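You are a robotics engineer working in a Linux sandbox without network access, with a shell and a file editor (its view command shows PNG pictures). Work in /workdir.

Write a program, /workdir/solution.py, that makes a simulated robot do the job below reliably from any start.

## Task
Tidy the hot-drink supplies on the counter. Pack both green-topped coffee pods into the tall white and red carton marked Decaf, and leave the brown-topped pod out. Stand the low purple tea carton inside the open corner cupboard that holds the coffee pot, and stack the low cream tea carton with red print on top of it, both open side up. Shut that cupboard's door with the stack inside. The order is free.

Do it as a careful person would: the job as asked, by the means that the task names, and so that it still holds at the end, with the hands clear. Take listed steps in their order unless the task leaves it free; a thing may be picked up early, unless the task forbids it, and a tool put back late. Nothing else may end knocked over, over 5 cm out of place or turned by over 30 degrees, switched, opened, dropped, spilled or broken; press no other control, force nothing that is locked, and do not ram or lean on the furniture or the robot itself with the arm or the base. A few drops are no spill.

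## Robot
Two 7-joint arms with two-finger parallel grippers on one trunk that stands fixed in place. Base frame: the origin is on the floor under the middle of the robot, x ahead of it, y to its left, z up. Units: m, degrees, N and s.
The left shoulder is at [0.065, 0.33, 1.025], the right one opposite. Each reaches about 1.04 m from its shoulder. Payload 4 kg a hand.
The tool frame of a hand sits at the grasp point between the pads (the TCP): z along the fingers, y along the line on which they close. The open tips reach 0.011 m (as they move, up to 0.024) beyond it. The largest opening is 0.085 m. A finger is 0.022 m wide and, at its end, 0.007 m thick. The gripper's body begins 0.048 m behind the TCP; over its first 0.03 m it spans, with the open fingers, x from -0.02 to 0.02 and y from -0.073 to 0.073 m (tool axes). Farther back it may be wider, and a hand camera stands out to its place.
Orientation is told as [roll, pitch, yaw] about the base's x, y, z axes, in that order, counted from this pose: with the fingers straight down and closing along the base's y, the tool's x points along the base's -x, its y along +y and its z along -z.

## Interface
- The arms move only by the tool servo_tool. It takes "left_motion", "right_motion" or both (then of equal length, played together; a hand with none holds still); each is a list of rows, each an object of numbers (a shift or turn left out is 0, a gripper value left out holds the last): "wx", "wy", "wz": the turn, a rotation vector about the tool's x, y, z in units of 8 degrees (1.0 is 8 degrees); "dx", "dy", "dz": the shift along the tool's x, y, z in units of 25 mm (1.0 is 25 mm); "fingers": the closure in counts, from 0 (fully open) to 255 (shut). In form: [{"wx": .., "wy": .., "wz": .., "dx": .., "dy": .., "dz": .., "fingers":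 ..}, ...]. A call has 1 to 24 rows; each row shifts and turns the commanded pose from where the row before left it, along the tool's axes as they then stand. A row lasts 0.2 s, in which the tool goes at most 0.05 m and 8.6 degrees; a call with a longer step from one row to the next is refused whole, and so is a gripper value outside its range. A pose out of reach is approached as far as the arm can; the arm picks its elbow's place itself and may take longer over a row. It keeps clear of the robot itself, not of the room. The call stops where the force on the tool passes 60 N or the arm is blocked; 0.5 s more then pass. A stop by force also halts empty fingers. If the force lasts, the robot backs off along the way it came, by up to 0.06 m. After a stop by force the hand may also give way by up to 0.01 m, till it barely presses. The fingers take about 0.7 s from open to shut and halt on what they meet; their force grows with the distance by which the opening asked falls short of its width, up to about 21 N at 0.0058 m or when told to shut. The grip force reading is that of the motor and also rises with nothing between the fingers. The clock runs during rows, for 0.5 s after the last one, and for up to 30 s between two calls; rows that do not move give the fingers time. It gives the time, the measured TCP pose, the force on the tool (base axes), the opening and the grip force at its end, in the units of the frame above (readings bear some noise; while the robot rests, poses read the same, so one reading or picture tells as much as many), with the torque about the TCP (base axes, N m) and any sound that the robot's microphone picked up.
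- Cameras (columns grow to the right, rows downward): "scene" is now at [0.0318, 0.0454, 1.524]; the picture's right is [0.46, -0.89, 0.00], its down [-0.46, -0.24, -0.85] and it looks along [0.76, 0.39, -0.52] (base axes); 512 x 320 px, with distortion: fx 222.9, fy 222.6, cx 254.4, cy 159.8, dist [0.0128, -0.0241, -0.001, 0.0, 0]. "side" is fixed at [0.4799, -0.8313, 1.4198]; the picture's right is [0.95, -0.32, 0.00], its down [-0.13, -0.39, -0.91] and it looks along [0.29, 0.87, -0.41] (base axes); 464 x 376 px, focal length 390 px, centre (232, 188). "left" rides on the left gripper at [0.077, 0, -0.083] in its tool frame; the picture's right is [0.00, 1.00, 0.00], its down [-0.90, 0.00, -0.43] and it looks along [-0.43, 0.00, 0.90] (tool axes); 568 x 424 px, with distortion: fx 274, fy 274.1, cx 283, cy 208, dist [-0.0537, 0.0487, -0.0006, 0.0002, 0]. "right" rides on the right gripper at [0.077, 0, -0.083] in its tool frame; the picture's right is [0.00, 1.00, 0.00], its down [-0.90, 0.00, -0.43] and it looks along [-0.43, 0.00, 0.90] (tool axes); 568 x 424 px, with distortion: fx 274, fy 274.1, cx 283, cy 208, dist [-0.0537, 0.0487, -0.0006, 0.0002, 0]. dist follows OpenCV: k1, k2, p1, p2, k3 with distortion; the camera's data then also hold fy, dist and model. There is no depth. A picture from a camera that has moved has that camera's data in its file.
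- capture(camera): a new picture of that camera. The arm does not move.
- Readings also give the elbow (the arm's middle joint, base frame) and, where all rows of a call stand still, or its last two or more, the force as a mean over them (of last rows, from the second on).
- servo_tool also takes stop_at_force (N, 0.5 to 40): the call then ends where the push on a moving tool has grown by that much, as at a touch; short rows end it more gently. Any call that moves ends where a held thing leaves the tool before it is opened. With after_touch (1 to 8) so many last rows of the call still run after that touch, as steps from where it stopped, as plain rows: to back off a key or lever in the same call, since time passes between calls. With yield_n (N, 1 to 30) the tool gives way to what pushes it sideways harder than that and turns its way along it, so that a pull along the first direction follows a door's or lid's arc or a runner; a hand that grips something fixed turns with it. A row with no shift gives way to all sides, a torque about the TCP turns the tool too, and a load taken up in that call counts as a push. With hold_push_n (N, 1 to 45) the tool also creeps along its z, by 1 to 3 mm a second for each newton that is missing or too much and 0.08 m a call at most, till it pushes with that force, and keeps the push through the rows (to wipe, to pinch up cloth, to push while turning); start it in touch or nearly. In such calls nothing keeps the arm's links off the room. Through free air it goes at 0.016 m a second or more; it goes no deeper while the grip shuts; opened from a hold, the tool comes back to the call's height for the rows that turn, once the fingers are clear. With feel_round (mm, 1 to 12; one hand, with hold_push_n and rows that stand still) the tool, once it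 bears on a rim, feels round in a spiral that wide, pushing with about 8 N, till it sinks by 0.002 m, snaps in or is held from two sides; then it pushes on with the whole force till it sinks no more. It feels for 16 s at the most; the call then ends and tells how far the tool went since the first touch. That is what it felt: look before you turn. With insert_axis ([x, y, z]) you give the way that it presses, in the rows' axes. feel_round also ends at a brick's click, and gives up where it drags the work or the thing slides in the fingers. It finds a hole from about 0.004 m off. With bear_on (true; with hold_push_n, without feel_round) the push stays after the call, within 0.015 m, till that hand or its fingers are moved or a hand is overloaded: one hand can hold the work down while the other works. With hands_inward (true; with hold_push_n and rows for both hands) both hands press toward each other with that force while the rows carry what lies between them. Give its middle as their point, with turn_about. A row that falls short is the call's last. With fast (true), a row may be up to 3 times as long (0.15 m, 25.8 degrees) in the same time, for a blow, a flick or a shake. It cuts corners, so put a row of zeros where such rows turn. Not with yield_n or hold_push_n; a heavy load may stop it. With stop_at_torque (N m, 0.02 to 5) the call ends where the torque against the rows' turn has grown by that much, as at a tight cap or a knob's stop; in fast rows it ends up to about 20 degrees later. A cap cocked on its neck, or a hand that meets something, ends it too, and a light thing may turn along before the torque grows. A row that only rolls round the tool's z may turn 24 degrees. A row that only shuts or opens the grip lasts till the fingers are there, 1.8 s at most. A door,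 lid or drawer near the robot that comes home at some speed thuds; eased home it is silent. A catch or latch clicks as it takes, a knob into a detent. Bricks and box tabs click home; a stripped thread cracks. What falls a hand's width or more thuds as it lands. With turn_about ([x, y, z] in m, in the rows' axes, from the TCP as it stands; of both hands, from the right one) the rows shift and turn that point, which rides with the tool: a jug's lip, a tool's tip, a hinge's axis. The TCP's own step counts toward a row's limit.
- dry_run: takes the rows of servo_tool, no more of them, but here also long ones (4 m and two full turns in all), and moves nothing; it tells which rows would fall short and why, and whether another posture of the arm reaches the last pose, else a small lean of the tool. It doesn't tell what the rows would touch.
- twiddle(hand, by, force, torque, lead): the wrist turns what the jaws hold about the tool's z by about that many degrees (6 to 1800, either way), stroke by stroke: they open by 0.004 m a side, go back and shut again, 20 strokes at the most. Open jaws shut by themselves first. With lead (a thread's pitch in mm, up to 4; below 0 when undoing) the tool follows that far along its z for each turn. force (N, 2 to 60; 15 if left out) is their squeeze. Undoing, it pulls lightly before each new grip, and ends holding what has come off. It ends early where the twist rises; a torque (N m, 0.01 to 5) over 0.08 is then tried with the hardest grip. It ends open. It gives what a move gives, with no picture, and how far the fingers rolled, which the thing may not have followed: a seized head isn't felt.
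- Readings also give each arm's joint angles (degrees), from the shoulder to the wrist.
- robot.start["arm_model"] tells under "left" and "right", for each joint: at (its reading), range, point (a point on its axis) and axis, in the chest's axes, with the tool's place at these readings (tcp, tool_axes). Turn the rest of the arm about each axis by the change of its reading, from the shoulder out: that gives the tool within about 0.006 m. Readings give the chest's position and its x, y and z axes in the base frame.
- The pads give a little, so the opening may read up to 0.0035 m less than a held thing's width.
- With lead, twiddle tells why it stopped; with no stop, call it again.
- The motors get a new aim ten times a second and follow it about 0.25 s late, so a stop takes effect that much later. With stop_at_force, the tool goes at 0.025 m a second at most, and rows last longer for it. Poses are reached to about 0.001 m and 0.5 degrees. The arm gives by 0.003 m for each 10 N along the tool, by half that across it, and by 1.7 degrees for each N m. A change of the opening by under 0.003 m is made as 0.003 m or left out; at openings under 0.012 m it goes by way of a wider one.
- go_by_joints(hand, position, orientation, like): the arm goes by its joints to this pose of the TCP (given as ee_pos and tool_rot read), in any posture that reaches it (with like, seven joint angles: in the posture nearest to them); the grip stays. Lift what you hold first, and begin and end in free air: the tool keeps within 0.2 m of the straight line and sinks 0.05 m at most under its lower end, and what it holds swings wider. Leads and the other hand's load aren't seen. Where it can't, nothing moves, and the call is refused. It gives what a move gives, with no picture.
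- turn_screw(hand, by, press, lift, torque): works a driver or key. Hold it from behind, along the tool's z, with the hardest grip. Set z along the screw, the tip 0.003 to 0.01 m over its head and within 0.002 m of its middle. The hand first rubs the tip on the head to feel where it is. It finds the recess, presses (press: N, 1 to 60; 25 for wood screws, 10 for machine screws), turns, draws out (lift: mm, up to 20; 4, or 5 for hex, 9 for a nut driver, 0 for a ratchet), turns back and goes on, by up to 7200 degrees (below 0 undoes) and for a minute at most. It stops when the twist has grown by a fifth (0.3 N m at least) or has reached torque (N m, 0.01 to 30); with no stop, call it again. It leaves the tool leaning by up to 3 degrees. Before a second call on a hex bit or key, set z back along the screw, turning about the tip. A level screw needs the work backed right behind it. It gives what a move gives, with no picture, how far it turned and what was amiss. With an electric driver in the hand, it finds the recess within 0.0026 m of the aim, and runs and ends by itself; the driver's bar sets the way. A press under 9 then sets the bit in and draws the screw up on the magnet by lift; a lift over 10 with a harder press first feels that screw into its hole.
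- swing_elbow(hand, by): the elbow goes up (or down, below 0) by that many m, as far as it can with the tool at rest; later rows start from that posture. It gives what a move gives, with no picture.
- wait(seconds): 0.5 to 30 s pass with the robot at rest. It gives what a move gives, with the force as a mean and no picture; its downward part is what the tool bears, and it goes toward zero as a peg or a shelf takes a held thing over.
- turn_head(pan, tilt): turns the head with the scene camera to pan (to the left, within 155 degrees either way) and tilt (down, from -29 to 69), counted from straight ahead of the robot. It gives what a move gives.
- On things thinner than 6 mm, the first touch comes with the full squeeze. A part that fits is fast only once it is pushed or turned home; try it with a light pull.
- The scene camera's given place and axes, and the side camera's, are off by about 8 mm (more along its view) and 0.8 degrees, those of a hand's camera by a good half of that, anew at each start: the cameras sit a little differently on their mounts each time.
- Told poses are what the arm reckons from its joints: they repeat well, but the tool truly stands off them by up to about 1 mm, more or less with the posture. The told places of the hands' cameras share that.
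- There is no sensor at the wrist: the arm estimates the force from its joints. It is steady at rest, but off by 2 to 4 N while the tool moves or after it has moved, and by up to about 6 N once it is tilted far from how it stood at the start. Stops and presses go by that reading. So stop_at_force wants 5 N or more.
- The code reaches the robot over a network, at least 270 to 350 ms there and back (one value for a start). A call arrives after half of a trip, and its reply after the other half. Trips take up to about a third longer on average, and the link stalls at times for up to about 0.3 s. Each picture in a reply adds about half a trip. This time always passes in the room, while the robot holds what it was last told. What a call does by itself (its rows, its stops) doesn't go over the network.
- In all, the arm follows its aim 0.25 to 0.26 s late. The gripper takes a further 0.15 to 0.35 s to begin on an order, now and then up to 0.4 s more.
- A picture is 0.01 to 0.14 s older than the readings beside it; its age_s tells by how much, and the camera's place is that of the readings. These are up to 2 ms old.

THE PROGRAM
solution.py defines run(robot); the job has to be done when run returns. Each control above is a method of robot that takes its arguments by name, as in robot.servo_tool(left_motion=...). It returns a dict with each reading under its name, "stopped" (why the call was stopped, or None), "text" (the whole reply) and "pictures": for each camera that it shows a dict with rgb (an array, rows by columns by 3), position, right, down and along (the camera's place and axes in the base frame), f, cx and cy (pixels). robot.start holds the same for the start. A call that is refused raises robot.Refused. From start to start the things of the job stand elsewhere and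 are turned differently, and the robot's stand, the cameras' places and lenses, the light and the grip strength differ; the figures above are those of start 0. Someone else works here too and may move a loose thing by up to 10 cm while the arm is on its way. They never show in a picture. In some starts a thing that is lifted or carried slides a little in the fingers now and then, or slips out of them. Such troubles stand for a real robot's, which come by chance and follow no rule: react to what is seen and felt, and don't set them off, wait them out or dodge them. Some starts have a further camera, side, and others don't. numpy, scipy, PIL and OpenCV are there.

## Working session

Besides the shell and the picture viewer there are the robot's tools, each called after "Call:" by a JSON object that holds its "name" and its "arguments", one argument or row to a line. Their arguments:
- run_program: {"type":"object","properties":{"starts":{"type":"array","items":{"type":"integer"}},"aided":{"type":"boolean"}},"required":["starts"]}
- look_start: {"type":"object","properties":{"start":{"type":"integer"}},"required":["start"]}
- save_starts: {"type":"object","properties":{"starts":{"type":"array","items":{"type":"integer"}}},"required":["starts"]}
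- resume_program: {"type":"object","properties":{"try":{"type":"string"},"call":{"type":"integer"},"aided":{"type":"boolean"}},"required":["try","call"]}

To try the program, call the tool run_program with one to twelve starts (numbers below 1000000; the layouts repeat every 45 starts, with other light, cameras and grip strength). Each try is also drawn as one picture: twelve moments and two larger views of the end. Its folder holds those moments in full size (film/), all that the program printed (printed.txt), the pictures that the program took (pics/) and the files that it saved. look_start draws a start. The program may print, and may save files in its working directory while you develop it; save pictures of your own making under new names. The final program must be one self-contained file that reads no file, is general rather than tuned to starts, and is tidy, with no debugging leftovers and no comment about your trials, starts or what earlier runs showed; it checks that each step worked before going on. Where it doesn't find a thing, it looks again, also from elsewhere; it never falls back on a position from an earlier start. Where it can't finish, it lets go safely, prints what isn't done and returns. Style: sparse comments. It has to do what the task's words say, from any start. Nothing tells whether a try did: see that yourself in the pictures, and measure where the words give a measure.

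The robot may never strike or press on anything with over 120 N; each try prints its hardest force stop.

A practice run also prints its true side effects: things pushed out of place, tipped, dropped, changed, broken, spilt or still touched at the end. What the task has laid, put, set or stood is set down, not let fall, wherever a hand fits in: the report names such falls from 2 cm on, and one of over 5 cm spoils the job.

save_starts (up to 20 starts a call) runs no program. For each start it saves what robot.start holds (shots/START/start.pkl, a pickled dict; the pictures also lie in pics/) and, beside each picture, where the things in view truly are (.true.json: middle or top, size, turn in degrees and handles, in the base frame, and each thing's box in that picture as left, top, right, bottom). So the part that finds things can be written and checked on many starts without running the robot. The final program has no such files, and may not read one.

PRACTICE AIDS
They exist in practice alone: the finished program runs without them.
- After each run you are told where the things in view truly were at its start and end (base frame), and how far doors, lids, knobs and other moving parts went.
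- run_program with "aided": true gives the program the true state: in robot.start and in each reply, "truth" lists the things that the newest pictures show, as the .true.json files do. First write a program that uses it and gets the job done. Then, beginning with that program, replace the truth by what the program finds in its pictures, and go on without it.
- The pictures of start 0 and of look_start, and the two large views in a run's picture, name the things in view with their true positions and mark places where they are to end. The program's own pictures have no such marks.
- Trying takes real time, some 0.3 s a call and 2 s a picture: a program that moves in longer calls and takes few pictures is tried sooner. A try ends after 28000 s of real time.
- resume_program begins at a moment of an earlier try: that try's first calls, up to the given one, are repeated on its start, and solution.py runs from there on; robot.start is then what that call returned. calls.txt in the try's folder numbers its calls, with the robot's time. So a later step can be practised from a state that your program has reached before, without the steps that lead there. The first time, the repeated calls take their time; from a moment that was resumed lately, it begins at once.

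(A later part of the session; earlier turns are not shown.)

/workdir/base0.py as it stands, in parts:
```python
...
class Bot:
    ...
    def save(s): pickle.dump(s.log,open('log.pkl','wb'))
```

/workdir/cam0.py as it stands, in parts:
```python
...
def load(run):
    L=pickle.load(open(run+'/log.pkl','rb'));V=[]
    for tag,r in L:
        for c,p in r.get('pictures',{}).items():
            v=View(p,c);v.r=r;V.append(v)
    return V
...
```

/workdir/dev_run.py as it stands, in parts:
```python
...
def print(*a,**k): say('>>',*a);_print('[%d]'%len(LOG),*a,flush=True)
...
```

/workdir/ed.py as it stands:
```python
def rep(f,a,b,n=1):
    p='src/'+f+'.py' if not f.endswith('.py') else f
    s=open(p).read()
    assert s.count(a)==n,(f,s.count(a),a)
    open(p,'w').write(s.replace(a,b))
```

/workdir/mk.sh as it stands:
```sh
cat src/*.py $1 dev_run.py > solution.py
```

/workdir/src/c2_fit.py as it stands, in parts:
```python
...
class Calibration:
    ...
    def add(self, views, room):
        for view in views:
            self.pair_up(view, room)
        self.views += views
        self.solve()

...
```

```bash
cd /workdir; python - <<'EOF'
from ed import rep
rep('e_plan','''        plans, hopeless = [], set()
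''','''        plans, chances = [], {}
''')
rep('e_plan','''            if kind in hopeless:
                continue
''','''            if not chances.setdefault(kind, 3):
                continue
''')
rep('e_plan','''            if not places:
                hopeless.add(kind)
''','''            chances[kind] = chances[kind] - 1 if places else 0
''')
rep('e_plan','goal, tries=8):','goal, tries=9):')
EOF
sh mk.sh; grep -n "def transfer" -A28 src/e_plan.py; cat rp2.py; cat dev_run.py | head -80
```

```text
222:    def transfer(self, thing, grips_for, goal, tries=9):
223-        """The cheapest hand and pick from which the thing can also be brought to the goal."""
224-        options = [(way.cost, hand, way) for hand in HANDS if goal.within_reach(self.body.arms[hand])
225-                   for way in self.picks(hand, thing, grips_for(thing, hand))]
226-        plans, chances = [], {}
227-        for cost, hand, pick in sorted(options, key=lambda option: option[0]):
228-            tool = pick.aim.tool
229-            kind = (hand, round(tool.R[2, 2], 2), pick.aim.jaws, 0 if thing.is_pod else id(pick.aim))
230-            if not chances.setdefault(kind, 3):
231-                continue
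232-            if len(plans) >= tries or plans and cost > min(plan[0] for plan in plans):
233-                break
234-            places = self.places(hand, thing, tool, goal, pick.last)
235-            chances[kind] = chances[kind] - 1 if places else 0
236-            plans += [(cost + place.cost, hand, pick, place) for place in places[:1]]
237-        for cost, hand, pick, place in sorted(plans, key=lambda plan: plan[0]):
238-            pick.path = self.space(hand, pick.aim.jaws).route(self.body.posture(hand), pick.first, 0.02)
239-            if pick.path is not None and self.carry(hand, thing, pick.aim.tool, pick.last, place.first)[1] is not None:
240-                pick.sequel = place.first
241-                return hand, pick
242-        return None
243-
244-    def free_spots(self, thing, xs, ys, yaws):
245-        """Upright poses on the worktop that leave room round the thing."""
246-        room, others = self.scene.room, [other.block() for other in self.scene.besides(thing)]
247-        shape = Thing(thing.kind, Pose.flat(0, 0, 0)).balls(Pose.flat(0, 0, 0))
248-        height = COUNTER_Z + thing.size[2] / 2
249-        spots = [room.worktop * Pose.flat(x, y, yaw, height) for x, y, yaw in itertools.product(xs, ys, yaws)]
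250-        gaps = clearance(others + room.door_blocks(), np.array([spot(shape[:, :3]) for spot in spots]), shape[:, 3])
import os,sys,pickle,json
os.environ['OMP_NUM_THREADS']=os.environ['OPENBLAS_NUM_THREADS']='1'
RUN=sys.argv[1]
exec(compile(open('solution.py').read(),'solution.py','exec'))
class Stop(BaseException): pass
def flat(a):
    if isinstance(a,dict): return [x for k in sorted(a) for x in flat(a[k])]
    if isinstance(a,(list,tuple)): return [x for k in a for x in flat(k)]
    return [] if isinstance(a,str) else [float(a)]
class Fake:
    class Refused(Exception): pass
    def __init__(s):
        s.start=pickle.load(open(RUN+'/start.pkl','rb'));s.L=pickle.load(open(RUN+'/log.pkl','rb'));s.i=0;s.worst=0
    def __getattr__(s,name):
        if name.startswith('_'): raise AttributeError(name)
        def f(**a):
            c,r=s.L[s.i];x,y=flat(a),flat(r['args'])
            if c!=name or len(x)!=len(y): print('DIVERGED',s.i,c,name);raise Stop()
            s.worst=max([s.worst]+[abs(u-v) for u,v in zip(x,y)])
            s.i+=1;return {k:v for k,v in r.items() if k not in('args','truth')}
        return f
robot=Fake()
try: run(robot)
except Stop: pass
print(RUN,robot.i,len(robot.L),robot.worst)


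import pickle, time, traceback
np.set_printoptions(precision=3,suppress=True,linewidth=200)
class Cut(BaseException): pass
CUT=[];LOG=[];T0=time.time();TRUE=[[]];NOW=[0]
KIND={'decaf coffee pod':'green','dark roast coffee pod':'brown','coffee pod box':'decaf','tea box':'tea'}
def tlist(r):
    T=r.get('truth') or []
    return T['things'] if isinstance(T,dict) else T
_print=print
def say(*a):
    with open('log.txt','a') as f: _print('[%d t%.0f r%.0f]'%(len(LOG),NOW[0],time.time()-T0),*a,file=f)
def print(*a,**k): say('>>',*a);_print('[%d]'%len(LOG),*a,flush=True)
def err(th,T=None):
    c=[t for t in (T or TRUE[0]) if KIND.get(t['name'])==('tea' if th.kind in('purple','cream') else th.kind)]
    if not c: return '?'
    t=min(c,key=lambda t:np.linalg.norm(th.pose.p-t['centre']))
    return 'e%s'%np.int32(np.round((th.pose.p-t['centre'])*1000))+('' if th.is_pod else '%.0f'%wrap(np.degrees(th.pose.yaw)-t['yaw'],90))+(' tilt%d'%t['tilt'] if t['tilt']>2 else '')
def hook(cls,name,after):
    f=getattr(cls,name)
    def g(s,*a,**k):
        r=f(s,*a,**k);after(s,r,*a,**k);return r
    setattr(cls,name,g)
def _call(s,r,control,**a):
    LOG.append((control,dict(r)|{'args':a}));NOW[0]=r.get('t') or NOW[0]
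    if control=='capture': TRUE[0]=tlist(r)
    if time.time()-T0>3000 and not CUT: CUT.append(1);raise Cut()
    if r.get('heard'): say('   heard',r['heard'])
hook(Body,'call',_call)
def _room(s,r,*a):
    g=[t for t in tlist(s.body.robot.start) if t['name']=='appliance garage']
    if g:
        yaw=np.radians(g[0]['yaw']+90);c=np.array(g[0]['top'])-0.19*heading(yaw);d=Pose.flat(c[0],c[1],yaw).inv()*s.room.cupboard
        say('room e',(d.p[:2]*1000).round(),'%.1f'%np.degrees(d.yaw))
hook(Scene,'settle_room',_room)
def _stock(s,r,views,n):
    T=[t for c,r in LOG[-70:] if c=='capture' for t in tlist(r)]
    say('stock',len(views),'views;','; '.join('%s %s %s'%(t.kind,s.room.worktop.inv()(t.pose.p).round(2),err(t,T) if T else '') for t in s.things))
hook(Scene,'take_stock',_stock)
LAST=[0]
def _rl(s,r,views,th):
    LAST[0]=r[1]
    if r[1]<SURE: say('   low merit',th.kind,'%.1f'%r[1],err(th))
hook(Scene,'relocate',_rl)
def _fu(s,r,views,th,refine=True):
    say('   follow',th.kind,'m%.1f'%LAST[0],err(th),'MOVED' if r else '')
hook(Scene,'follow_up',_fu)
hook(Scene,'watch',lambda s,r,*a:r and say('   WATCH',[(t.kind,err(t)) for t in s.things]))
_track=track
def track(*a):
    r=_track(*a);LAST[0]=r[1];LAST.append(np.degrees(r[0].gap(a[3])[1]));return r
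hook(Handler,'check_hold',lambda s,r,*a,**k:say('   hold','s%.2f'%LAST[0],err(s.held.thing),'F%.0f'%s.body.grip_force(s.held.hand),'slid %.0f turned %.0f'%(1000*s.held.taken.gap(s.held.seen)[0],np.degrees(s.held.taken.gap(s.held.seen)[1]))))
hook(Handler,'lower',lambda s,r,*a:r or say('   LOWER refused'))
hook(Handler,'squeeze',lambda s,r,h,g:say('   squeeze',s.body.opening(h),s.body.grip_force(h)))
hook(Handler,'descend',lambda s,r,*a:say('   descend',r and round(r*1000)))
def _nm(s,r,todo):
    if r: say('move',r[0].name,type(r[1]).__name__,r[2][0],round(np.degrees(np.arcsin(-r[2][1].aim.tool.R[2,2]))),r[2][1].aim.jaws,'%.2f'%r[2][1].cost)
    elif todo: say('no move',[t.name for t,_ in todo])
hook(Job,'next_move',_nm)
hook(Planner,'door_stroke',lambda s,r:say('door',r[0],np.round([r[1].aim.end,*r[1].aim.opened,*r[1].aim.shut,r[1].aim.roll,r[1].cost],2)))
hook(Job,'push_door',lambda s,r:say('door at %.1f'%np.degrees(s.scene.room.door_angle)))
hook(Scene,'door_angle',lambda s,r,v:say('door seen',r))
def _tr(s,r,h,way,space,path,bj):
    if not r: say('   travel missed',h,LOG[-1][0],LOG[-1][1].get('stopped'))
hook(Mover,'travel',_tr)
_run=run
_tidy=Job.tidy
def _t(s):
    try: _tidy(s)
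    except Cut: print('CUT')
    except Exception: traceback.print_exc(file=__import__('sys').stdout);raise
Job.tidy=_t
def run(robot):
    try: _run(robot)
    finally:
        say('end');pickle.dump(robot.start,open('start.pkl','wb'));pickle.dump(LOG,open('log.pkl','wb'))
```

```bash
cd /workdir; cat src/*.py > solution.py; cp solution.py clean_v2.py; python -m pyflakes solution.py 2>&1 | head; python -c "import ast;ast.parse(open('/workdir/solution.py').read())"; awk 'length>120' solution.py | wc -l
```

```text
python3.13: No module named pyflakes
0
```

Call:
{"name": "run_program", "arguments": {
  "starts": [180,181,182,183,184,185]
}}

```text
start 180: the program ran to its end; ended at 655 s after 244 calls; force stops 0; side effects: none; picture: runs/032_start180/film.png
truly, at the start (base frame, m): decaf coffee pod middle [0.687, -0.118, 0.91], turned 13.0 degrees; coffee pod box middle [0.941, -0.315, 0.965], turned 25.0 degrees; decaf coffee pod middle [0.631, -0.248, 0.91], turned -51.0 degrees; tea box middle [0.838, -0.057, 0.929], turned -175.0 degrees; appliance garage top [0.807, 0.825, 0.91], turned -45.0 degrees; tea box middle [0.653, 0.056, 0.929], turned -121.0 degrees; appliance garage door middle [0.388, 0.685, 1.098], turned to 95.0 degrees (shut 0.0, open 95.0)
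truly, at the end (base frame, m): decaf coffee pod middle [0.949, -0.32, 0.919], turned -17.0 degrees; coffee pod box middle [0.941, -0.315, 0.965], turned 25.0 degrees; decaf coffee pod middle [0.934, -0.329, 0.967], turned -127.0 degrees; tea box middle [0.788, 0.732, 0.947], turned -123.0 degrees; appliance garage top [0.807, 0.825, 0.91], turned -45.0 degrees; tea box middle [0.783, 0.73, 1.028], turned -123.0 degrees; appliance garage door middle [0.666, 0.683, 1.098], turned to -0.0 degrees (shut 0.0, open 95.0); microwave stop button middle [0.331, 0.647, 1.385], slid to -0.0 (shut 0.0, open 0.002); microwave start button middle [0.375, 0.647, 1.385], slid to -0.0 (shut 0.0, open 0.002)
truly, parts that move: appliance garage door turns from 0 (shut) to 95 (open) degrees: 95 at the start, -0 to 95 on the way, -0 at the end; utensil cabinet top drawer slides from 0 (shut) to 390 (open) mm: 0 at the start, 0 to 0 on the way, 0 at the end; microwave start button slides from 0 (shut) to 2 (open) mm: -0 at the start, -0 to -0 on the way, -0 at the end; corner cabinet drawer slides from 0 (shut) to 380 (open) mm: 0 at the start, 0 to 0 on the way, 0 at the end; utensil cabinet middle drawer slides from 0 (shut) to 390 (open) mm: 0 at the start, 0 to 0 on the way, 0 at the end; gas range front left knob turns from 0 (shut) to 160 (open) degrees: 0 at the start, 0 to 0 on the way, 0 at the end; microwave door turns from 0 (shut) to 100 (open) degrees: 0 at the start, 0 to 0 on the way, 0 at the end; microwave stop button slides from 0 (shut) to 2 (open) mm: -0 at the start, -0 to -0 on the way, -0 at the end
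the right arm was stopped in row 6 (right hand): the held thing left the tool; the commanded pose is now the measured one
the right arm was stopped in row 13 (right hand): the held thing left the tool; the commanded pose is now the measured one
Done.

start 181: the program ran to its end; ended at 407 s after 157 calls; force stops 0; side effects: none; picture: runs/032_start181/film.png
truly, at the start (base frame, m): decaf coffee pod middle [0.548, -0.235, 0.91], turned -139.0 degrees; coffee pod box middle [0.903, -0.041, 0.965], turned 73.0 degrees; decaf coffee pod middle [0.841, -0.26, 0.91], turned -67.0 degrees; tea box middle [0.887, 0.144, 0.929], turned 170.0 degrees; appliance garage top [0.757, 0.725, 0.91], turned -45.0 degrees; tea box middle [0.657, 0.002, 0.929], turned 133.0 degrees; appliance garage door middle [0.338, 0.585, 1.098], turned to 95.0 degrees (shut 0.0, open 95.0); microwave start button middle [0.325, 0.547, 1.385], slid to -0.0 (shut 0.0, open 0.002); microwave stop button middle [0.281, 0.547, 1.385], slid to -0.0 (shut 0.0, open 0.002)
truly, at the end (base frame, m): decaf coffee pod middle [0.895, -0.042, 0.952], turned -127.0 degrees; coffee pod box middle [0.904, -0.041, 0.965], turned 73.0 degrees; decaf coffee pod middle [0.894, -0.033, 0.913], turned -43.0 degrees; tea box middle [0.733, 0.625, 0.947], turned -135.0 degrees; appliance garage top [0.757, 0.725, 0.91], turned -45.0 degrees; tea box middle [0.732, 0.624, 1.028], turned -135.0 degrees; appliance garage door middle [0.616, 0.583, 1.098], turned to -0.0 degrees (shut 0.0, open 95.0); microwave start button middle [0.325, 0.547, 1.385], slid to -0.0 (shut 0.0, open 0.002); microwave stop button middle [0.281, 0.547, 1.385], slid to -0.0 (shut 0.0, open 0.002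); microwave door middle [0.024, 0.563, 1.5], turned to 0.0 degrees (shut 0.0, open 100.0)
truly, parts that move: appliance garage door turns from 0 (shut) to 95 (open) degrees: 95 at the start, -0 to 95 on the way, -0 at the end; microwave start button slides from 0 (shut) to 2 (open) mm: -0 at the start, -0 to -0 on the way, -0 at the end; microwave stop button slides from 0 (shut) to 2 (open) mm: -0 at the start, -0 to -0 on the way, -0 at the end; utensil cabinet top drawer slides from 0 (shut) to 390 (open) mm: 0 at the start, 0 to 0 on the way, 0 at the end; microwave door turns from 0 (shut) to 100 (open) degrees: 0 at the start, 0 to 0 on the way, 0 at the end; gas range front left knob turns from 0 (shut) to 160 (open) degrees: 0 at the start, 0 to 0 on the way, 0 at the end; corner cabinet drawer slides from 0 (shut) to 380 (open) mm: 0 at the start, 0 to 0 on the way, 0 at the end; utensil cabinet middle drawer slides from 0 (shut) to 390 (open) mm: 0 at the start, 0 to 0 on the way, 0 at the end
Done.

start 182: the program ran to its end; ended at 426 s after 164 calls; force stops 0; side effects: none; picture: runs/032_start182/film.png
truly, at the start (base frame, m): decaf coffee pod middle [0.596, -0.127, 0.91], turned 161.0 degrees; coffee pod box middle [0.662, -0.224, 0.965], turned 86.0 degrees; decaf coffee pod middle [0.856, -0.318, 0.91], turned 119.0 degrees; tea box middle [0.945, 0.022, 0.929], turned -40.0 degrees; appliance garage top [0.807, 0.774, 0.91], turned -45.0 degrees; tea box middle [0.638, 0.113, 0.929], turned -174.0 degrees; appliance garage door middle [0.388, 0.635, 1.098], turned to 95.0 degrees (shut 0.0, open 95.0); microwave stop button middle [0.332, 0.597, 1.385], slid to -0.0 (shut 0.0, open 0.002); microwave start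 button middle [0.376, 0.597, 1.385], slid to -0.0 (shut 0.0, open 0.002)
truly, at the end (base frame, m): decaf coffee pod middle [0.662, -0.225, 0.913], turned 159.0 degrees; coffee pod box middle [0.662, -0.225, 0.965], turned 86.0 degrees; decaf coffee pod middle [0.649, -0.234, 0.953], turned 97.0 degrees; tea box middle [0.784, 0.679, 0.947], turned 45.0 degrees; appliance garage top [0.807, 0.774, 0.91], turned -45.0 degrees; tea box middle [0.783, 0.678, 1.028], turned -134.0 degrees; appliance garage door middle [0.666, 0.633, 1.098], turned to -0.0 degrees (shut 0.0, open 95.0); microwave stop button middle [0.332, 0.597, 1.385], slid to -0.0 (shut 0.0, open 0.002); microwave start button middle [0.376, 0.597, 1.385], slid to -0.0 (shut 0.0, open 0.002); microwave time dial middle [0.354, 0.588, 1.507], turned to 0.0 degrees (shut 0.0, open 330.0); microwave door middle [0.074, 0.613, 1.5], turned to 0.0 degrees (shut 0.0, open 100.0)
truly, parts that move: appliance garage door turns from 0 (shut) to 95 (open) degrees: 95 at the start, -0 to 95 on the way, -0 at the end; microwave stop button slides from 0 (shut) to 2 (open) mm: -0 at the start, -0 to -0 on the way, -0 at the end; microwave start button slides from 0 (shut) to 2 (open) mm: -0 at the start, -0 to -0 on the way, -0 at the end; utensil cabinet top drawer slides from 0 (shut) to 390 (open) mm: 0 at the start, 0 to 0 on the way, 0 at the end; microwave time dial turns from 0 (shut) to 330 (open) degrees: 0 at the start, 0 to 0 on the way, 0 at the end; microwave door turns from 0 (shut) to 100 (open) degrees: 0 at the start, 0 to 0 on the way, 0 at the end; gas range front left knob turns from 0 (shut) to 160 (open) degrees: 0 at the start, 0 to 0 on the way, 0 at the end; corner cabinet drawer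 slides from 0 (shut) to 380 (open) mm: 0 at the start, 0 to 0 on the way, 0 at the end
Done.

start 183: the program ran to its end; ended at 825 s after 314 calls; force stops 0; side effects: none; picture: runs/032_start183/film.png
truly, at the start (base frame, m): decaf coffee pod middle [0.55, -0.274, 0.91], turned -12.0 degrees; coffee pod box middle [0.906, -0.441, 0.965], turned 142.0 degrees; decaf coffee pod middle [0.704, -0.261, 0.91], turned -127.0 degrees; tea box middle [0.848, -0.295, 0.929], turned 117.0 degrees; appliance garage top [0.757, 0.724, 0.91], turned -45.0 degrees; tea box middle [0.667, 0.033, 0.929], turned -45.0 degrees; appliance garage door middle [0.338, 0.585, 1.098], turned to 95.0 degrees (shut 0.0, open 95.0); microwave start button middle [0.326, 0.547, 1.385], slid to -0.0 (shut 0.0, open 0.002); microwave stop button middle [0.282, 0.547, 1.385], slid to -0.0 (shut 0.0, open 0.002)
truly, at the end (base frame, m): decaf coffee pod middle [0.926, -0.441, 0.951], turned -31.0 degrees; coffee pod box middle [0.906, -0.441, 0.965], turned 142.0 degrees; decaf coffee pod middle [0.894, -0.439, 0.913], turned 160.0 degrees; tea box middle [0.728, 0.624, 0.947], turned -133.0 degrees; appliance garage top [0.757, 0.724, 0.91], turned -45.0 degrees; tea box middle [0.726, 0.621, 1.028], turned 47.0 degrees; appliance garage door middle [0.616, 0.583, 1.098], turned to -0.0 degrees (shut 0.0, open 95.0); microwave start button middle [0.326, 0.547, 1.385], slid to -0.0 (shut 0.0, open 0.002); microwave stop button middle [0.282, 0.547, 1.385], slid to -0.0 (shut 0.0, open 0.002); microwave time dial middle [0.304, 0.538, 1.507], turned to 0.0 degrees (shut 0.0, open 330.0); microwave door middle [0.024, 0.563, 1.5], turned to 0.0 degrees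 (shut 0.0, open 100.0)
truly, parts that move: appliance garage door turns from 0 (shut) to 95 (open) degrees: 95 at the start, -0 to 95 on the way, -0 at the end; microwave start button slides from 0 (shut) to 2 (open) mm: -0 at the start, -0 to -0 on the way, -0 at the end; microwave stop button slides from 0 (shut) to 2 (open) mm: -0 at the start, -0 to -0 on the way, -0 at the end; utensil cabinet top drawer slides from 0 (shut) to 390 (open) mm: 0 at the start, 0 to 0 on the way, 0 at the end; microwave time dial turns from 0 (shut) to 330 (open) degrees: 0 at the start, 0 to 0 on the way, 0 at the end; microwave door turns from 0 (shut) to 100 (open) degrees: 0 at the start, 0 to 0 on the way, 0 at the end; gas range front left knob turns from 0 (shut) to 160 (open) degrees: 0 at the start, 0 to 0 on the way, 0 at the end; corner cabinet drawer slides from 0 (shut) to 380 (open) mm: 0 at the start, 0 to 0 on the way, 0 at the end
the left arm was stopped (left hand): the held thing left the tool; the commanded pose is now the measured one
the purple carton has shifted in the fingers
the left hand was stopped in row 8 (left hand): the held thing left the tool; the commanded pose is now the measured one
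the left arm was stopped (left hand): the held thing left the tool; the commanded pose is now the measured one
Done.

start 184: the program ran to its end; ended at 678 s after 260 calls; force stops 0; side effects: none; picture: runs/032_start184/film.png
truly, at the start (base frame, m): decaf coffee pod middle [0.549, 0.021, 0.91], turned -46.0 degrees; coffee pod box middle [0.901, -0.222, 0.965], turned -51.0 degrees; decaf coffee pod middle [0.582, -0.116, 0.91], turned -32.0 degrees; tea box middle [0.781, 0.05, 0.929], turned 49.0 degrees; appliance garage top [0.757, 0.775, 0.91], turned -45.0 degrees; tea box middle [0.643, 0.073, 0.929], turned -95.0 degrees; appliance garage door middle [0.338, 0.635, 1.098], turned to 95.0 degrees (shut 0.0, open 95.0); microwave stop button middle [0.281, 0.597, 1.385], slid to -0.0 (shut 0.0, open 0.002); microwave start button middle [0.325, 0.597, 1.385], slid to -0.0 (shut 0.0, open 0.002); microwave time dial middle [0.303, 0.588, 1.507], turned to 0.0 degrees (shut 0.0, open 330.0)
truly, at the end (base frame, m): decaf coffee pod middle [0.922, -0.223, 0.952], turned -121.0 degrees; coffee pod box middle [0.901, -0.222, 0.965], turned -52.0 degrees; decaf coffee pod middle [0.893, -0.229, 0.913], turned 56.0 degrees; tea box middle [0.731, 0.675, 0.947], turned 56.0 degrees; appliance garage top [0.757, 0.775, 0.91], turned -45.0 degrees; tea box middle [0.732, 0.675, 1.028], turned 57.0 degrees; appliance garage door middle [0.616, 0.633, 1.098], turned to -0.0 degrees (shut 0.0, open 95.0); microwave start button middle [0.325, 0.597, 1.385], slid to -0.0 (shut 0.0, open 0.002); microwave stop button middle [0.281, 0.597, 1.385], slid to -0.0 (shut 0.0, open 0.002); microwave time dial middle [0.303, 0.588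, 1.507], turned to 0.0 degrees (shut 0.0, open 330.0); microwave door middle [0.024, 0.613, 1.5], turned to 0.0 degrees (shut 0.0, open 100.0)
truly, parts that move: appliance garage door turns from 0 (shut) to 95 (open) degrees: 95 at the start, -0 to 95 on the way, -0 at the end; microwave stop button slides from 0 (shut) to 2 (open) mm: -0 at the start, -0 to -0 on the way, -0 at the end; microwave start button slides from 0 (shut) to 2 (open) mm: -0 at the start, -0 to -0 on the way, -0 at the end; microwave time dial turns from 0 (shut) to 330 (open) degrees: 0 at the start, 0 to 0 on the way, 0 at the end; utensil cabinet top drawer slides from 0 (shut) to 390 (open) mm: 0 at the start, 0 to 0 on the way, 0 at the end; microwave door turns from 0 (shut) to 100 (open) degrees: 0 at the start, 0 to 0 on the way, 0 at the end; gas range front left knob turns from 0 (shut) to 160 (open) degrees: 0 at the start, 0 to 0 on the way, 0 at the end; corner cabinet drawer slides from 0 (shut) to 380 (open) mm: 0 at the start, 0 to 0 on the way, 0 at the end
the right arm was stopped in row 11 (right hand): the held thing left the tool; the commanded pose is now the measured one
the purple carton is not between the fingers
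Done.

start 185: the program ran to its end; ended at 561 s after 194 calls; force stops 0; side effects: none; picture: runs/032_start185/film.png
truly, at the start (base frame, m): decaf coffee pod middle [0.702, 0.016, 0.91], turned 72.0 degrees; coffee pod box middle [0.873, -0.327, 0.965], turned -31.0 degrees; decaf coffee pod middle [0.57, -0.126, 0.91], turned 54.0 degrees; tea box middle [0.903, 0.026, 0.929], turned -76.0 degrees; appliance garage top [0.807, 0.775, 0.91], turned -45.0 degrees; tea box middle [0.592, 0.173, 0.929], turned -145.0 degrees; appliance garage door middle [0.388, 0.635, 1.098], turned to 95.0 degrees (shut 0.0, open 95.0); microwave stop button middle [0.331, 0.597, 1.385], slid to -0.0 (shut 0.0, open 0.002); microwave start button middle [0.375, 0.597, 1.385], slid to -0.0 (shut 0.0, open 0.002); gas range front left knob middle [0.505, -0.533, 0.803], turned to 0.0 degrees (shut 0.0, open 160.0)
truly, at the end (base frame, m): decaf coffee pod middle [0.859, -0.329, 0.913], turned 2.0 degrees; coffee pod box middle [0.873, -0.327, 0.965], turned -31.0 degrees; decaf coffee pod middle [0.866, -0.33, 0.953], turned -46.0 degrees; tea box middle [0.79, 0.682, 0.947], turned 44.0 degrees; appliance garage top [0.807, 0.775, 0.91], turned -45.0 degrees; tea box middle [0.788, 0.681, 1.028], turned -135.0 degrees; appliance garage door middle [0.666, 0.633, 1.098], turned to -0.0 degrees (shut 0.0, open 95.0); microwave stop button middle [0.331, 0.597, 1.385], slid to -0.0 (shut 0.0, open 0.002); microwave door middle [0.074, 0.613, 1.5], turned to 0.0 degrees (shut 0.0, open 100.0)
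truly, parts that move: appliance garage door turns from 0 (shut) to 95 (open) degrees: 95 at the start, -0 to 95 on the way, -0 at the end; microwave stop button slides from 0 (shut) to 2 (open) mm: -0 at the start, -0 to -0 on the way, -0 at the end; microwave start button slides from 0 (shut) to 2 (open) mm: -0 at the start, -0 to -0 on the way, -0 at the end; gas range front left knob turns from 0 (shut) to 160 (open) degrees: 0 at the start, 0 to 0 on the way, 0 at the end; utensil cabinet top drawer slides from 0 (shut) to 390 (open) mm: 0 at the start, 0 to 0 on the way, 0 at the end; microwave door turns from 0 (shut) to 100 (open) degrees: 0 at the start, 0 to 0 on the way, 0 at the end; corner cabinet drawer slides from 0 (shut) to 380 (open) mm: 0 at the start, 0 to 0 on the way, 0 at the end; utensil cabinet middle drawer slides from 0 (shut) to 390 (open) mm: 0 at the start, 0 to 0 on the way, 0 at the end
there is no way to carry the purple carton
there is no way to carry the purple carton
Done.
```

```bash
cd /workdir; cmp solution.py clean_v2.py && echo same; ls runs/032_start185; cat runs/032_start185/printed.txt; cut -c1-150 runs/032_start185/calls.txt | sed -n 95,165p
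```

```text
same
calls.txt
film
film.png
pics
printed.txt
solution.py
there is no way to carry the purple carton
there is no way to carry the purple carton
Done.
95 285.0 s capture
96 287.1 s go_by_joints
97 291.0 s go_by_joints
98 291.3 s capture
99 297.4 s servo_tool
100 300.9 s servo_tool
101 304.7 s servo_tool
102 306.6 s servo_tool
103 306.9 s capture
104 311.8 s go_by_joints
105 312.2 s capture
106 320.9 s go_by_joints
107 326.1 s servo_tool
108 326.5 s capture
109 331.3 s servo_tool
110 331.7 s capture
111 334.5 s servo_tool
112 334.8 s capture
113 348.4 s go_by_joints
114 348.8 s capture
115 350.9 s servo_tool
116 351.2 s capture
117 354.9 s servo_tool
118 355.3 s capture
119 357.4 s servo_tool
120 358.8 s servo_tool
121 360.8 s servo_tool
122 361.1 s capture
123 365.1 s go_by_joints
124 367.0 s go_by_joints
125 367.4 s capture
126 372.4 s servo_tool
127 372.8 s capture
128 375.5 s servo_tool
129 378.7 s servo_tool
130 380.2 s servo_tool
131 382.4 s servo_tool
132 385.8 s servo_tool
133 386.1 s capture
134 392.2 s servo_tool
135 392.6 s capture
136 394.7 s servo_tool
137 395.1 s capture
138 398.8 s servo_tool
139 399.2 s capture
140 401.5 s servo_tool
141 403.0 s servo_tool
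142 404.8 s servo_tool
143 405.2 s capture
144 412.4 s servo_tool
145 412.8 s capture
146 416.0 s servo_tool
147 416.3 s capture
148 419.5 s servo_tool
149 424.7 s servo_tool
150 425.1 s capture
151 427.1 s servo_tool
152 430.2 s servo_tool
153 432.1 s servo_tool
154 434.0 s servo_tool
155 438.0 s servo_tool
156 438.4 s capture
157 444.0 s go_by_joints
158 444.4 s capture
159 448.8 s servo_tool
160 449.1 s capture
161 455.2 s go_by_joints
162 455.6 s capture
163 458.5 s servo_tool
164 458.8 s capture
165 464.9 s servo_tool
```

View /workdir/runs/032_start183/film.png

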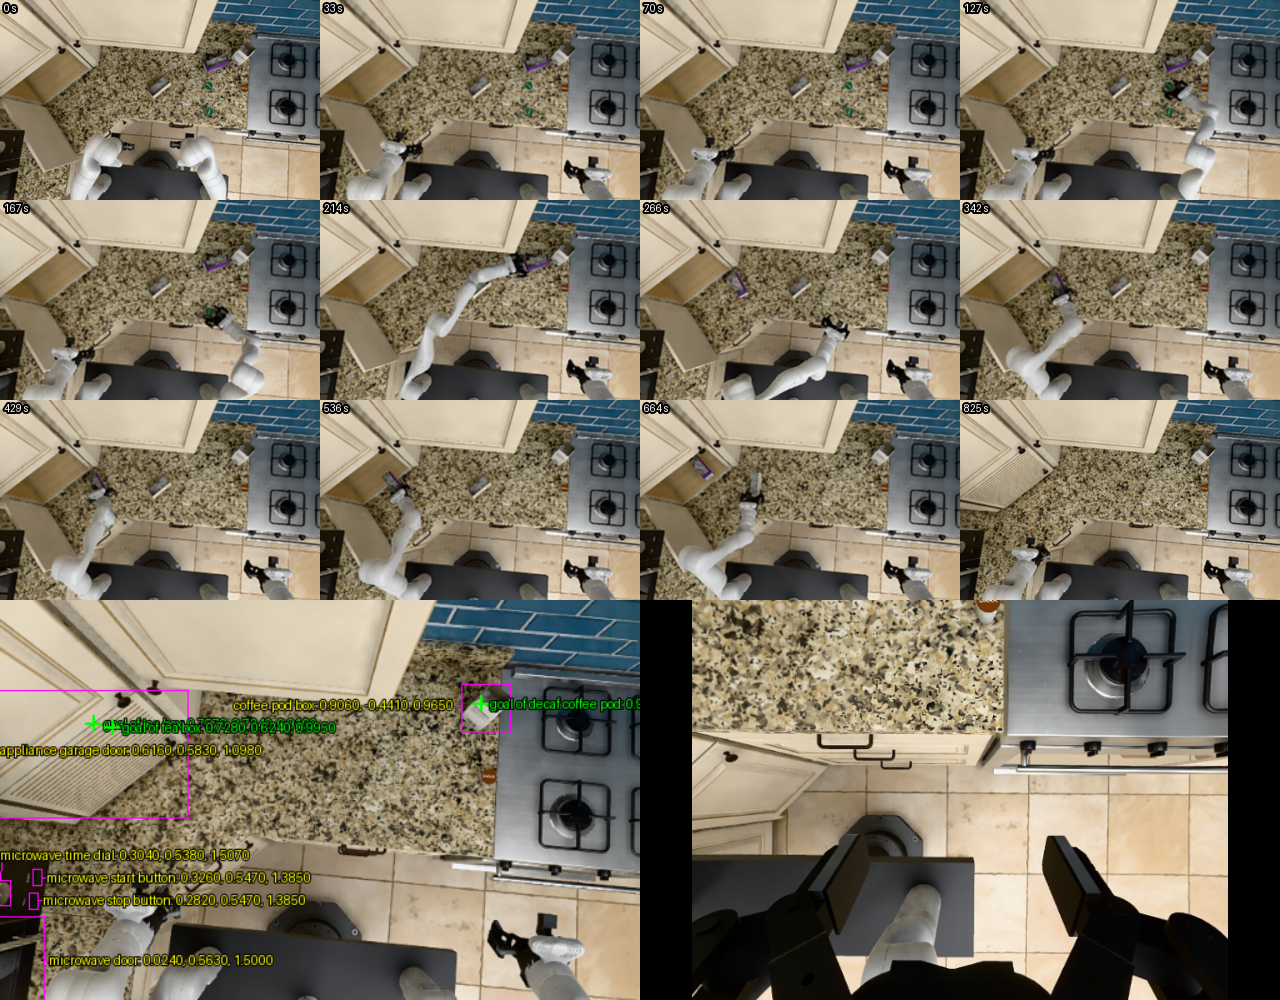

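```bash
cd /workdir; sh mk.sh; tail -3 solution.py | cut -c1-100
```

```text
    try: _run(robot)
    finally:
        say('end');pickle.dump(robot.start,open('start.pkl','wb'));pickle.dump(LOG,open('log.pkl','w
```

Call:
{"name": "run_program", "arguments": {
  "starts": [185],
  "aided": true
}}

```text
start 185: the program ran to its end; ended at 477 s after 178 calls; force stops 0; side effects: none; picture: runs/033_start185/film.png
truly, at the start (base frame, m): decaf coffee pod middle [0.702, 0.016, 0.91], turned 72.0 degrees; coffee pod box middle [0.873, -0.327, 0.965], turned -31.0 degrees; decaf coffee pod middle [0.57, -0.126, 0.91], turned 54.0 degrees; tea box middle [0.903, 0.026, 0.929], turned -76.0 degrees; appliance garage top [0.807, 0.775, 0.91], turned -45.0 degrees; tea box middle [0.592, 0.173, 0.929], turned -145.0 degrees; appliance garage door middle [0.388, 0.635, 1.098], turned to 95.0 degrees (shut 0.0, open 95.0); microwave stop button middle [0.331, 0.597, 1.385], slid to -0.0 (shut 0.0, open 0.002); microwave start button middle [0.375, 0.597, 1.385], slid to -0.0 (shut 0.0, open 0.002); gas range front left knob middle [0.505, -0.533, 0.803], turned to 0.0 degrees (shut 0.0, open 160.0)
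truly, at the end (base frame, m): decaf coffee pod middle [0.867, -0.337, 0.913], turned 120.0 degrees; coffee pod box middle [0.873, -0.327, 0.965], turned -31.0 degrees; decaf coffee pod middle [0.876, -0.337, 0.953], turned 58.0 degrees; tea box middle [0.79, 0.681, 0.947], turned 44.0 degrees; appliance garage top [0.807, 0.775, 0.91], turned -45.0 degrees; tea box middle [0.788, 0.682, 1.028], turned -136.0 degrees; appliance garage door middle [0.666, 0.633, 1.098], turned to -0.0 degrees (shut 0.0, open 95.0); microwave stop button middle [0.331, 0.597, 1.385], slid to -0.0 (shut 0.0, open 0.002); microwave door middle [0.074, 0.613, 1.5], turned to 0.0 degrees (shut 0.0, open 100.0)
truly, parts that move: appliance garage door turns from 0 (shut) to 95 (open) degrees: 95 at the start, -0 to 95 on the way, -0 at the end; microwave stop button slides from 0 (shut) to 2 (open) mm: -0 at the start, -0 to -0 on the way, -0 at the end; microwave start button slides from 0 (shut) to 2 (open) mm: -0 at the start, -0 to -0 on the way, -0 at the end; gas range front left knob turns from 0 (shut) to 160 (open) degrees: 0 at the start, 0 to 0 on the way, 0 at the end; utensil cabinet top drawer slides from 0 (shut) to 390 (open) mm: 0 at the start, 0 to 0 on the way, 0 at the end; microwave door turns from 0 (shut) to 100 (open) degrees: 0 at the start, 0 to 0 on the way, 0 at the end; corner cabinet drawer slides from 0 (shut) to 380 (open) mm: 0 at the start, 0 to 0 on the way, 0 at the end; utensil cabinet middle drawer slides from 0 (shut) to 390 (open) mm: 0 at the start, 0 to 0 on the way, 0 at the end
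[178] Done.
```

```bash
cd /workdir; cp clean_v2.py solution.py; cut -c1-140 runs/033_start185/log.txt | grep -v "follow\|hold\|squeeze"; sed -n 40,95p runs/032_start185/calls.txt | tr '\n' ';'; ls runs/032_start185/pics | head -80 | tr '\n' ' '
```

```text
[19 t68 r121] room e [ 3. -5.] -0.1
[23 t80 r143] room e [8. 3.] -1.1
[23 t80 r169] stock 9 views; decaf [ 0.38 -0.61  0.96] e[1 1 0]-0; purple [ 0.4  -0.25  0.93] e[1 2 0]1; cream [ 0.08 -0.11  0.93] e[1 1 0]-
[23 t80 r171] move green pod IntoDecaf right 48 0.078 0.43
[43 t154 r284]    descend None
[45 t156 r289]    heard thud
[48 t160 r297] move green pod IntoDecaf right 48 0.078 0.30
[65 t197 r360]    descend None
[70 t203 r375] move purple carton OnWorktop right 30 0.04 1.47
[86 t239 r446]    descend -1
[90 t243 r455] move purple carton OnShelf left 55 0.085 0.34
[95 t261 r482] move purple carton OnShelf left 55 0.085 0.39
[112 t296 r555]    descend -4
[116 t303 r569] move cream carton OnPurple left 39 0.085 0.33
[136 t347 r669]    descend -3
[161 t419 r781] stock 9 views; purple [0.27 0.4  0.95] e[-1  1  2]-1; cream [0.27 0.4  1.03] e[ 2  3 -1]0; decaf [ 0.37 -0.61  0.96] e[0 0 0
[162 t426 r790] door left [ 0.    1.13  0.75  1.4   1.12  0.6  -0.35 -1.57  0.85]
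[173 t464 r850]    heard click
[174 t465 r853] door at 0.0
[177 t471 r862] door seen 0.03490658503988659
[178 t477 r869] >> Done.
[178 t477 r869] end
40 151.8 s servo_tool;41 152.2 s capture;42 153.8 s servo_tool;43 157.0 s servo_tool;44 157.4 s capture;45 159.5 s servo_tool;46 161.3 s servo_tool;47 163.6 s servo_tool;48 164.0 s capture;49 167.5 s servo_tool;50 171.5 s servo_tool;51 171.9 s capture;52 173.8 s servo_tool;53 174.2 s capture;54 177.7 s servo_tool;55 178.1 s capture;56 180.1 s servo_tool;57 181.8 s servo_tool;58 183.6 s servo_tool;59 184.0 s capture;60 189.9 s servo_tool;61 190.2 s capture;62 194.1 s servo_tool;63 194.4 s capture;64 196.1 s servo_tool;65 199.4 s servo_tool;66 199.8 s capture;67 202.0 s servo_tool;68 204.1 s servo_tool;69 206.1 s servo_tool;70 206.5 s capture;71 210.7 s servo_tool;72 215.4 s servo_tool;73 215.8 s capture;74 217.8 s servo_tool;75 218.3 s capture;76 222.1 s servo_tool;77 222.5 s capture;78 224.7 s servo_tool;79 226.6 s servo_tool;80 227.0 s capture;81 231.4 s servo_tool;82 231.8 s capture;83 251.8 s servo_tool;84 253.5 s servo_tool;85 255.2 s servo_tool;86 257.4 s servo_tool;87 258.8 s servo_tool;88 264.7 s servo_tool;89 266.8 s servo_tool;90 270.6 s servo_tool;91 271.0 s capture;92 277.8 s go_by_joints;93 278.1 s capture;94 284.6 s go_by_joints;95 285.0 s capture;000_left.json 000_left.png 000_right.json 000_right.png 000_scene.json 000_scene.png 000_side.json 000_side.png 006_left.json 006_left.png 009_left.json 009_left.png 015_right.json 015_right.png 017_right.json 017_right.png 020_right.json 020_right.png 022_right.json 022_right.png 027_left.json 027_left.png 030_left.json 030_left.png 032_left.json 032_left.png 039_right.json 039_right.png 041_right.json 041_right.png 044_right.json 044_right.png 048_right.json 048_right.png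 052_right.json 052_right.png 054_right.json 054_right.png 058_right.json 058_right.png 062_right.json 062_right.png 066_right.json 066_right.png 068_right.json 068_right.png 071_right.json 071_right.png 075_right.json 075_right.png 078_right.json 078_right.png 080_right.json 080_right.png 083_right.json 083_right.png 088_right.json 088_right.png 092_right.json 092_right.png 094_right.json 094_right.png 096_right.json 096_right.png 099_right.json 099_right.png 102_right.json 102_right.png 113_left.json 113_left.png 115_left.json 115_left.png 118_left.json 118_left.png 121_left.json 121_left.png 127_right.json 127_right.png 129_right.json 129_right.png 
```

View /workdir/runs/032_start185/film.png

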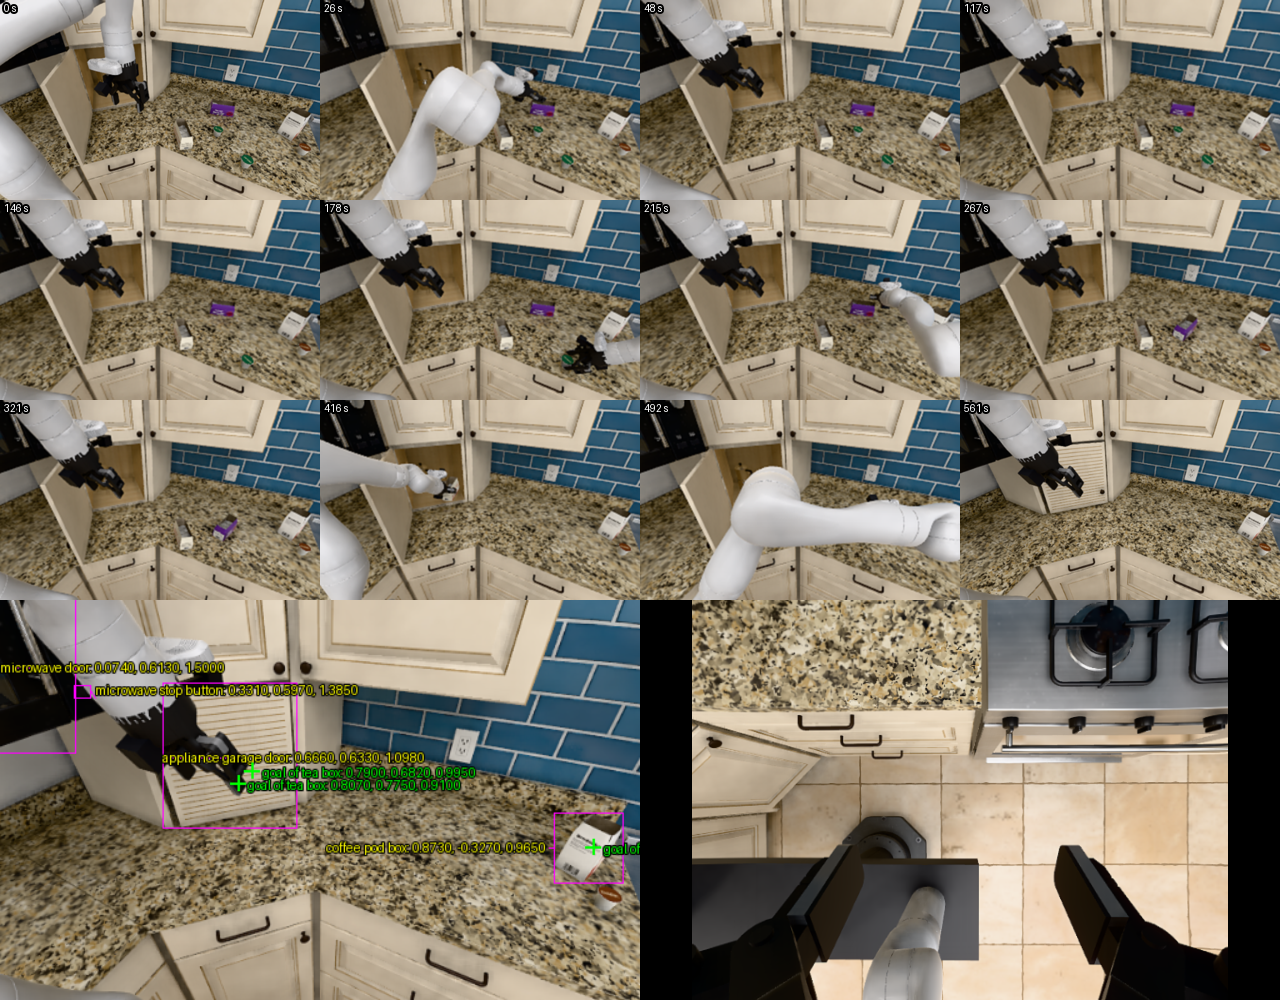

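```bash
cd /workdir; python - <<'EOF'
from PIL import Image
import json
names=['094_right','096_right','099_right','102_right']
im=Image.new('RGB',(568*2,424*2))
for i,n in enumerate(names):
    im.paste(Image.open(f'runs/032_start185/pics/{n}.png'),(568*(i%2),424*(i//2)))
    j=json.load(open(f'runs/032_start185/pics/{n}.json'));print(n,{k:j[k] for k in j if k in('position','along','right','t')})
im.resize((900,672)).save('v/s185.png')
EOF
ls runs/032_start185/pics/*.png | sed 's/.*\///' | tr '\n' ' '; grep -c capture runs/032_start185/calls.txt; grep -n capture runs/032_start185/calls.txt | head -40 | cut -d: -f2 | cut -d' ' -f1 | tr '\n' ' '; cat src/d2_scene.py
```

```text
094_right {'position': [0.8814, -0.0352, 1.1346], 'right': [0.2483, -0.9645, 0.089], 'along': [0.5686, 0.0708, -0.8195]}
096_right {'position': [0.8811, -0.0344, 1.0793], 'right': [0.2475, -0.9648, 0.0888], 'along': [0.5684, 0.0705, -0.8198]}
099_right {'position': [0.8815, -0.0341, 1.1245], 'right': [0.2493, -0.9647, 0.0852], 'along': [0.5647, 0.0732, -0.8221]}
102_right {'position': [0.7756, -0.0687, 1.1174], 'right': [0.9218, -0.3753, 0.0962], 'along': [0.2893, 0.5016, -0.8153]}
000_left.png 000_right.png 000_scene.png 000_side.png 006_left.png 009_left.png 015_right.png 017_right.png 020_right.png 022_right.png 027_left.png 030_left.png 032_left.png 039_right.png 041_right.png 044_right.png 048_right.png 052_right.png 054_right.png 058_right.png 062_right.png 066_right.png 068_right.png 071_right.png 075_right.png 078_right.png 080_right.png 083_right.png 088_right.png 092_right.png 094_right.png 096_right.png 099_right.png 102_right.png 113_left.png 115_left.png 118_left.png 121_left.png 127_right.png 129_right.png 133_left.png 135_left.png 137_left.png 140_left.png 142_left.png 144_left.png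 148_left.png 152_left.png 154_left.png 160_left.png 163_left.png 165_left.png 167_left.png 171_left.png 173_left.png 176_left.png 179_left.png 186_left.png 188_left.png 190_left.png 192_left.png 194_left.png 199_right.png 201_right.png 205_left.png 207_left.png 209_left.png 227_left.png 64
4 6 10 12 14 16 19 21 23 28 30 32 36 39 41 44 48 51 53 55 59 61 63 66 70 73 75 77 80 82 91 93 95 98 103 105 108 110 112 114 

class Scene:
    """What the cameras have shown of the room and of the loose things in it."""

    def __init__(self, body):
        self.body, self.calibration = body, Calibration()
        self.room = self.finder = None
        self.things, self.unknown = [], []

    def views(self, pictures):
        body = self.body
        balls = np.vstack([body.arms[hand].balls(body.posture(hand), body.opening(hand)) for hand in HANDS])
        return [View(camera, picture, self.calibration.mount(camera), balls) for camera, picture in pictures.items()]

    def look(self, camera):
        view = self.views({camera: self.body.call("capture", camera=camera)["pictures"][camera]})[0]
        if self.finder and sum(other.camera == camera for other in self.calibration.views) < 4:
            self.calibration.add([view], self.room)
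        return view

    def locate_room(self, views):
        cupboard, score = fit_cupboard(views, guess_cupboard(views), 0.03)
        self.room = Room(cupboard)
        self.unknown = [block(self.room.worktop, (0, 0.6), (-0.73, 0.1), (0.8, 1.05))]
        return score > 0.13

    def settle_room(self, views):
        """Calibrates the cameras on these views and fits the furniture anew."""
        self.calibration.add([view for view in views if view.camera in HANDS], self.room)
        self.room = Room(fit_cupboard(self.calibration.views, [self.room.cupboard], 0.025)[0])
        self.finder = Finder(self.room)

    def lose(self, thing):
        """Keeps the arms away from where a thing may have fallen, until it is found again."""
        self.things = self.besides(thing)
        self.unknown.append(post((*thing.pose.p[:2], COUNTER_Z), 0.12, thing.size[2] + 0.005))

    def all(self, kind):
        return [thing for thing in self.things if thing.kind == kind]

    def find(self, kind):
        return next(iter(self.all(kind)), None)

    def besides(self, thing):
        return [other for other in self.things if other is not thing]

    def on_shelf(self, carton):
        corners = self.room.cupboard.inv()(carton.outline)
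        return corners[:, 0].min() > 0.008 and corners[:, 2].min() > SHELF_Z - 0.01

    @staticmethod
    def stacked(upper, lower):
        offset = lower.pose.inv() * upper.pose
        return (abs(offset.p - TEA_SIZE[2] * UP) < (0.02, 0.011, 0.01)).all() and abs(wrap(offset.yaw, np.pi)) < 0.15

    def seek(self, kind, views, others, region=None, tumbled=False):
        found, merit = self.finder.search(kind, views, others, region, tumbled)
        return found if merit > SURE else None

    def seek_stack(self, views):
        """Both tea cartons, if the cream one is seen on top of the purple one, most of which it then hides."""
        purple = self.find("purple")
        if purple:
            cream, merit = self.finder.refit(Thing("cream", purple.pose.shifted(TEA_SIZE[2] * UP)), views, [purple])
            if merit > 2 * SURE:
                return [purple, cream]
        return []

    def take_stock(self, views, pods_out):
        """Finds every thing afresh; pods_out is the number of green pods that should be lying about."""
        self.finder.granite.learn(views)
        stack = self.seek_stack(views)
        fits = [self.finder.refit(thing, views, self.besides(thing))
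                for thing in self.things if all(thing.kind != carton.kind for carton in stack)]
        self.things = stack + [thing for thing, merit in fits if merit > SURE]
        for kind, wanted in (("decaf", 1), ("purple", 1), ("cream", 1), ("brown", 1), ("green", 2)):
            for _ in range(wanted - len(self.all(kind))):
                found = self.seek(kind, views, self.things)
                if not found and kind == "green" and len(self.all(kind)) < pods_out and self.find("brown"):
                    found = self.seek(kind, views, self.things, tumbled=True)
                if not found:
                    break
                self.things.append(found)
        self.unknown = []

    def relocate(self, views, thing):
        """The pose at or near the known one at which the views show the thing best, and its merit."""
        others = self.besides(thing)
        found, merit = self.finder.refit(thing, views, others, 0.35)
        if merit < 3 * SURE:
            elsewhere, better = self.finder.search(thing.kind, views, others, (thing.pose.p, 0.14), not thing.upright)
            if better > max(2 * SURE, merit + SURE):
                return elsewhere.pose, better
        return found.pose, merit

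    def follow_up(self, views, thing, refine=True):
        """Checks a thing that the next step depends on; tells whether it has been moved."""
        pose, merit = self.relocate(views, thing)
        moved = pose.gap(thing.pose)[0] > 0.012
        if moved and merit < 2 * SURE:
            pose, moved = thing.pose, False
            merit = self.finder.merit(thing, self.finder.unobstructed(thing, views, self.besides(thing)), True)
        if merit < -0.3 * SURE:
            self.lose(thing)
            raise Failed(f"the {thing.name} is no longer where it was")
        if moved or refine and merit > SURE:
            thing.pose = pose
        return moved

    def watch(self, views, *skipped):
        """Tells whether any of the other things that are in plain sight has been moved."""
        moved = False
        for thing in self.things:
            plain = thing not in skipped and self.finder.unobstructed(thing, views, self.besides(thing), 0.5)
            if plain and self.finder.refit(thing, plain, self.besides(thing), 0.35)[1] < -0.3 * SURE:
                pose, merit = self.relocate(views, thing)
                if merit > 2 * SURE:
                    thing.pose, moved = pose, True
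        return moved

    def door_angle(self, views):
        """The angle at which the door's outer face fits the views best, or None if it fits nowhere."""
        angles = np.radians(np.arange(0, 100, 0.5))
        doors = [self.room.door(angle) for angle in angles]
        p, R = np.array([door.p for door in doors]), np.array([door.R for door in doors])
        scores = door_wire().scores(views, p, R, 1.5)
        return angles[scores.argmax()] if scores.max() > 0.2 else None

    @staticmethod
    def over_mouth(view, carton):
        """False if granite shows round the held pod, where the carton's dark mouth should be."""
        strength, inner = speckle(view.rgb, view.clear, 4)
        grey = blur(view.rgb.mean(2), 3)
        granite = (strength > 0.6 * np.percentile(strength[inner], 85)) & (grey > 0.35 * np.percentile(grey, 75))
        mouth = granite[inner & view.cover(carton.pose(SHAPES[carton.kind].top[:, :3]), 0)]
        return mouth.sum() < max(120, 0.2 * len(mouth))

    def stray_pod(self, views):
        """A green pod that lies on the Decaf carton's rim or next to it."""
        top = self.find("decaf").top
        finds = [self.finder.refit(Thing("green", Pose(top + z * UP, np.eye(3))), views, []) for z in (0.005, 0.02)]
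        on_rim, merit = max(finds, key=lambda find: find[1])
        return on_rim if merit > 2.5 * SURE else self.seek("green", views, self.things, (top, 0.2))
```

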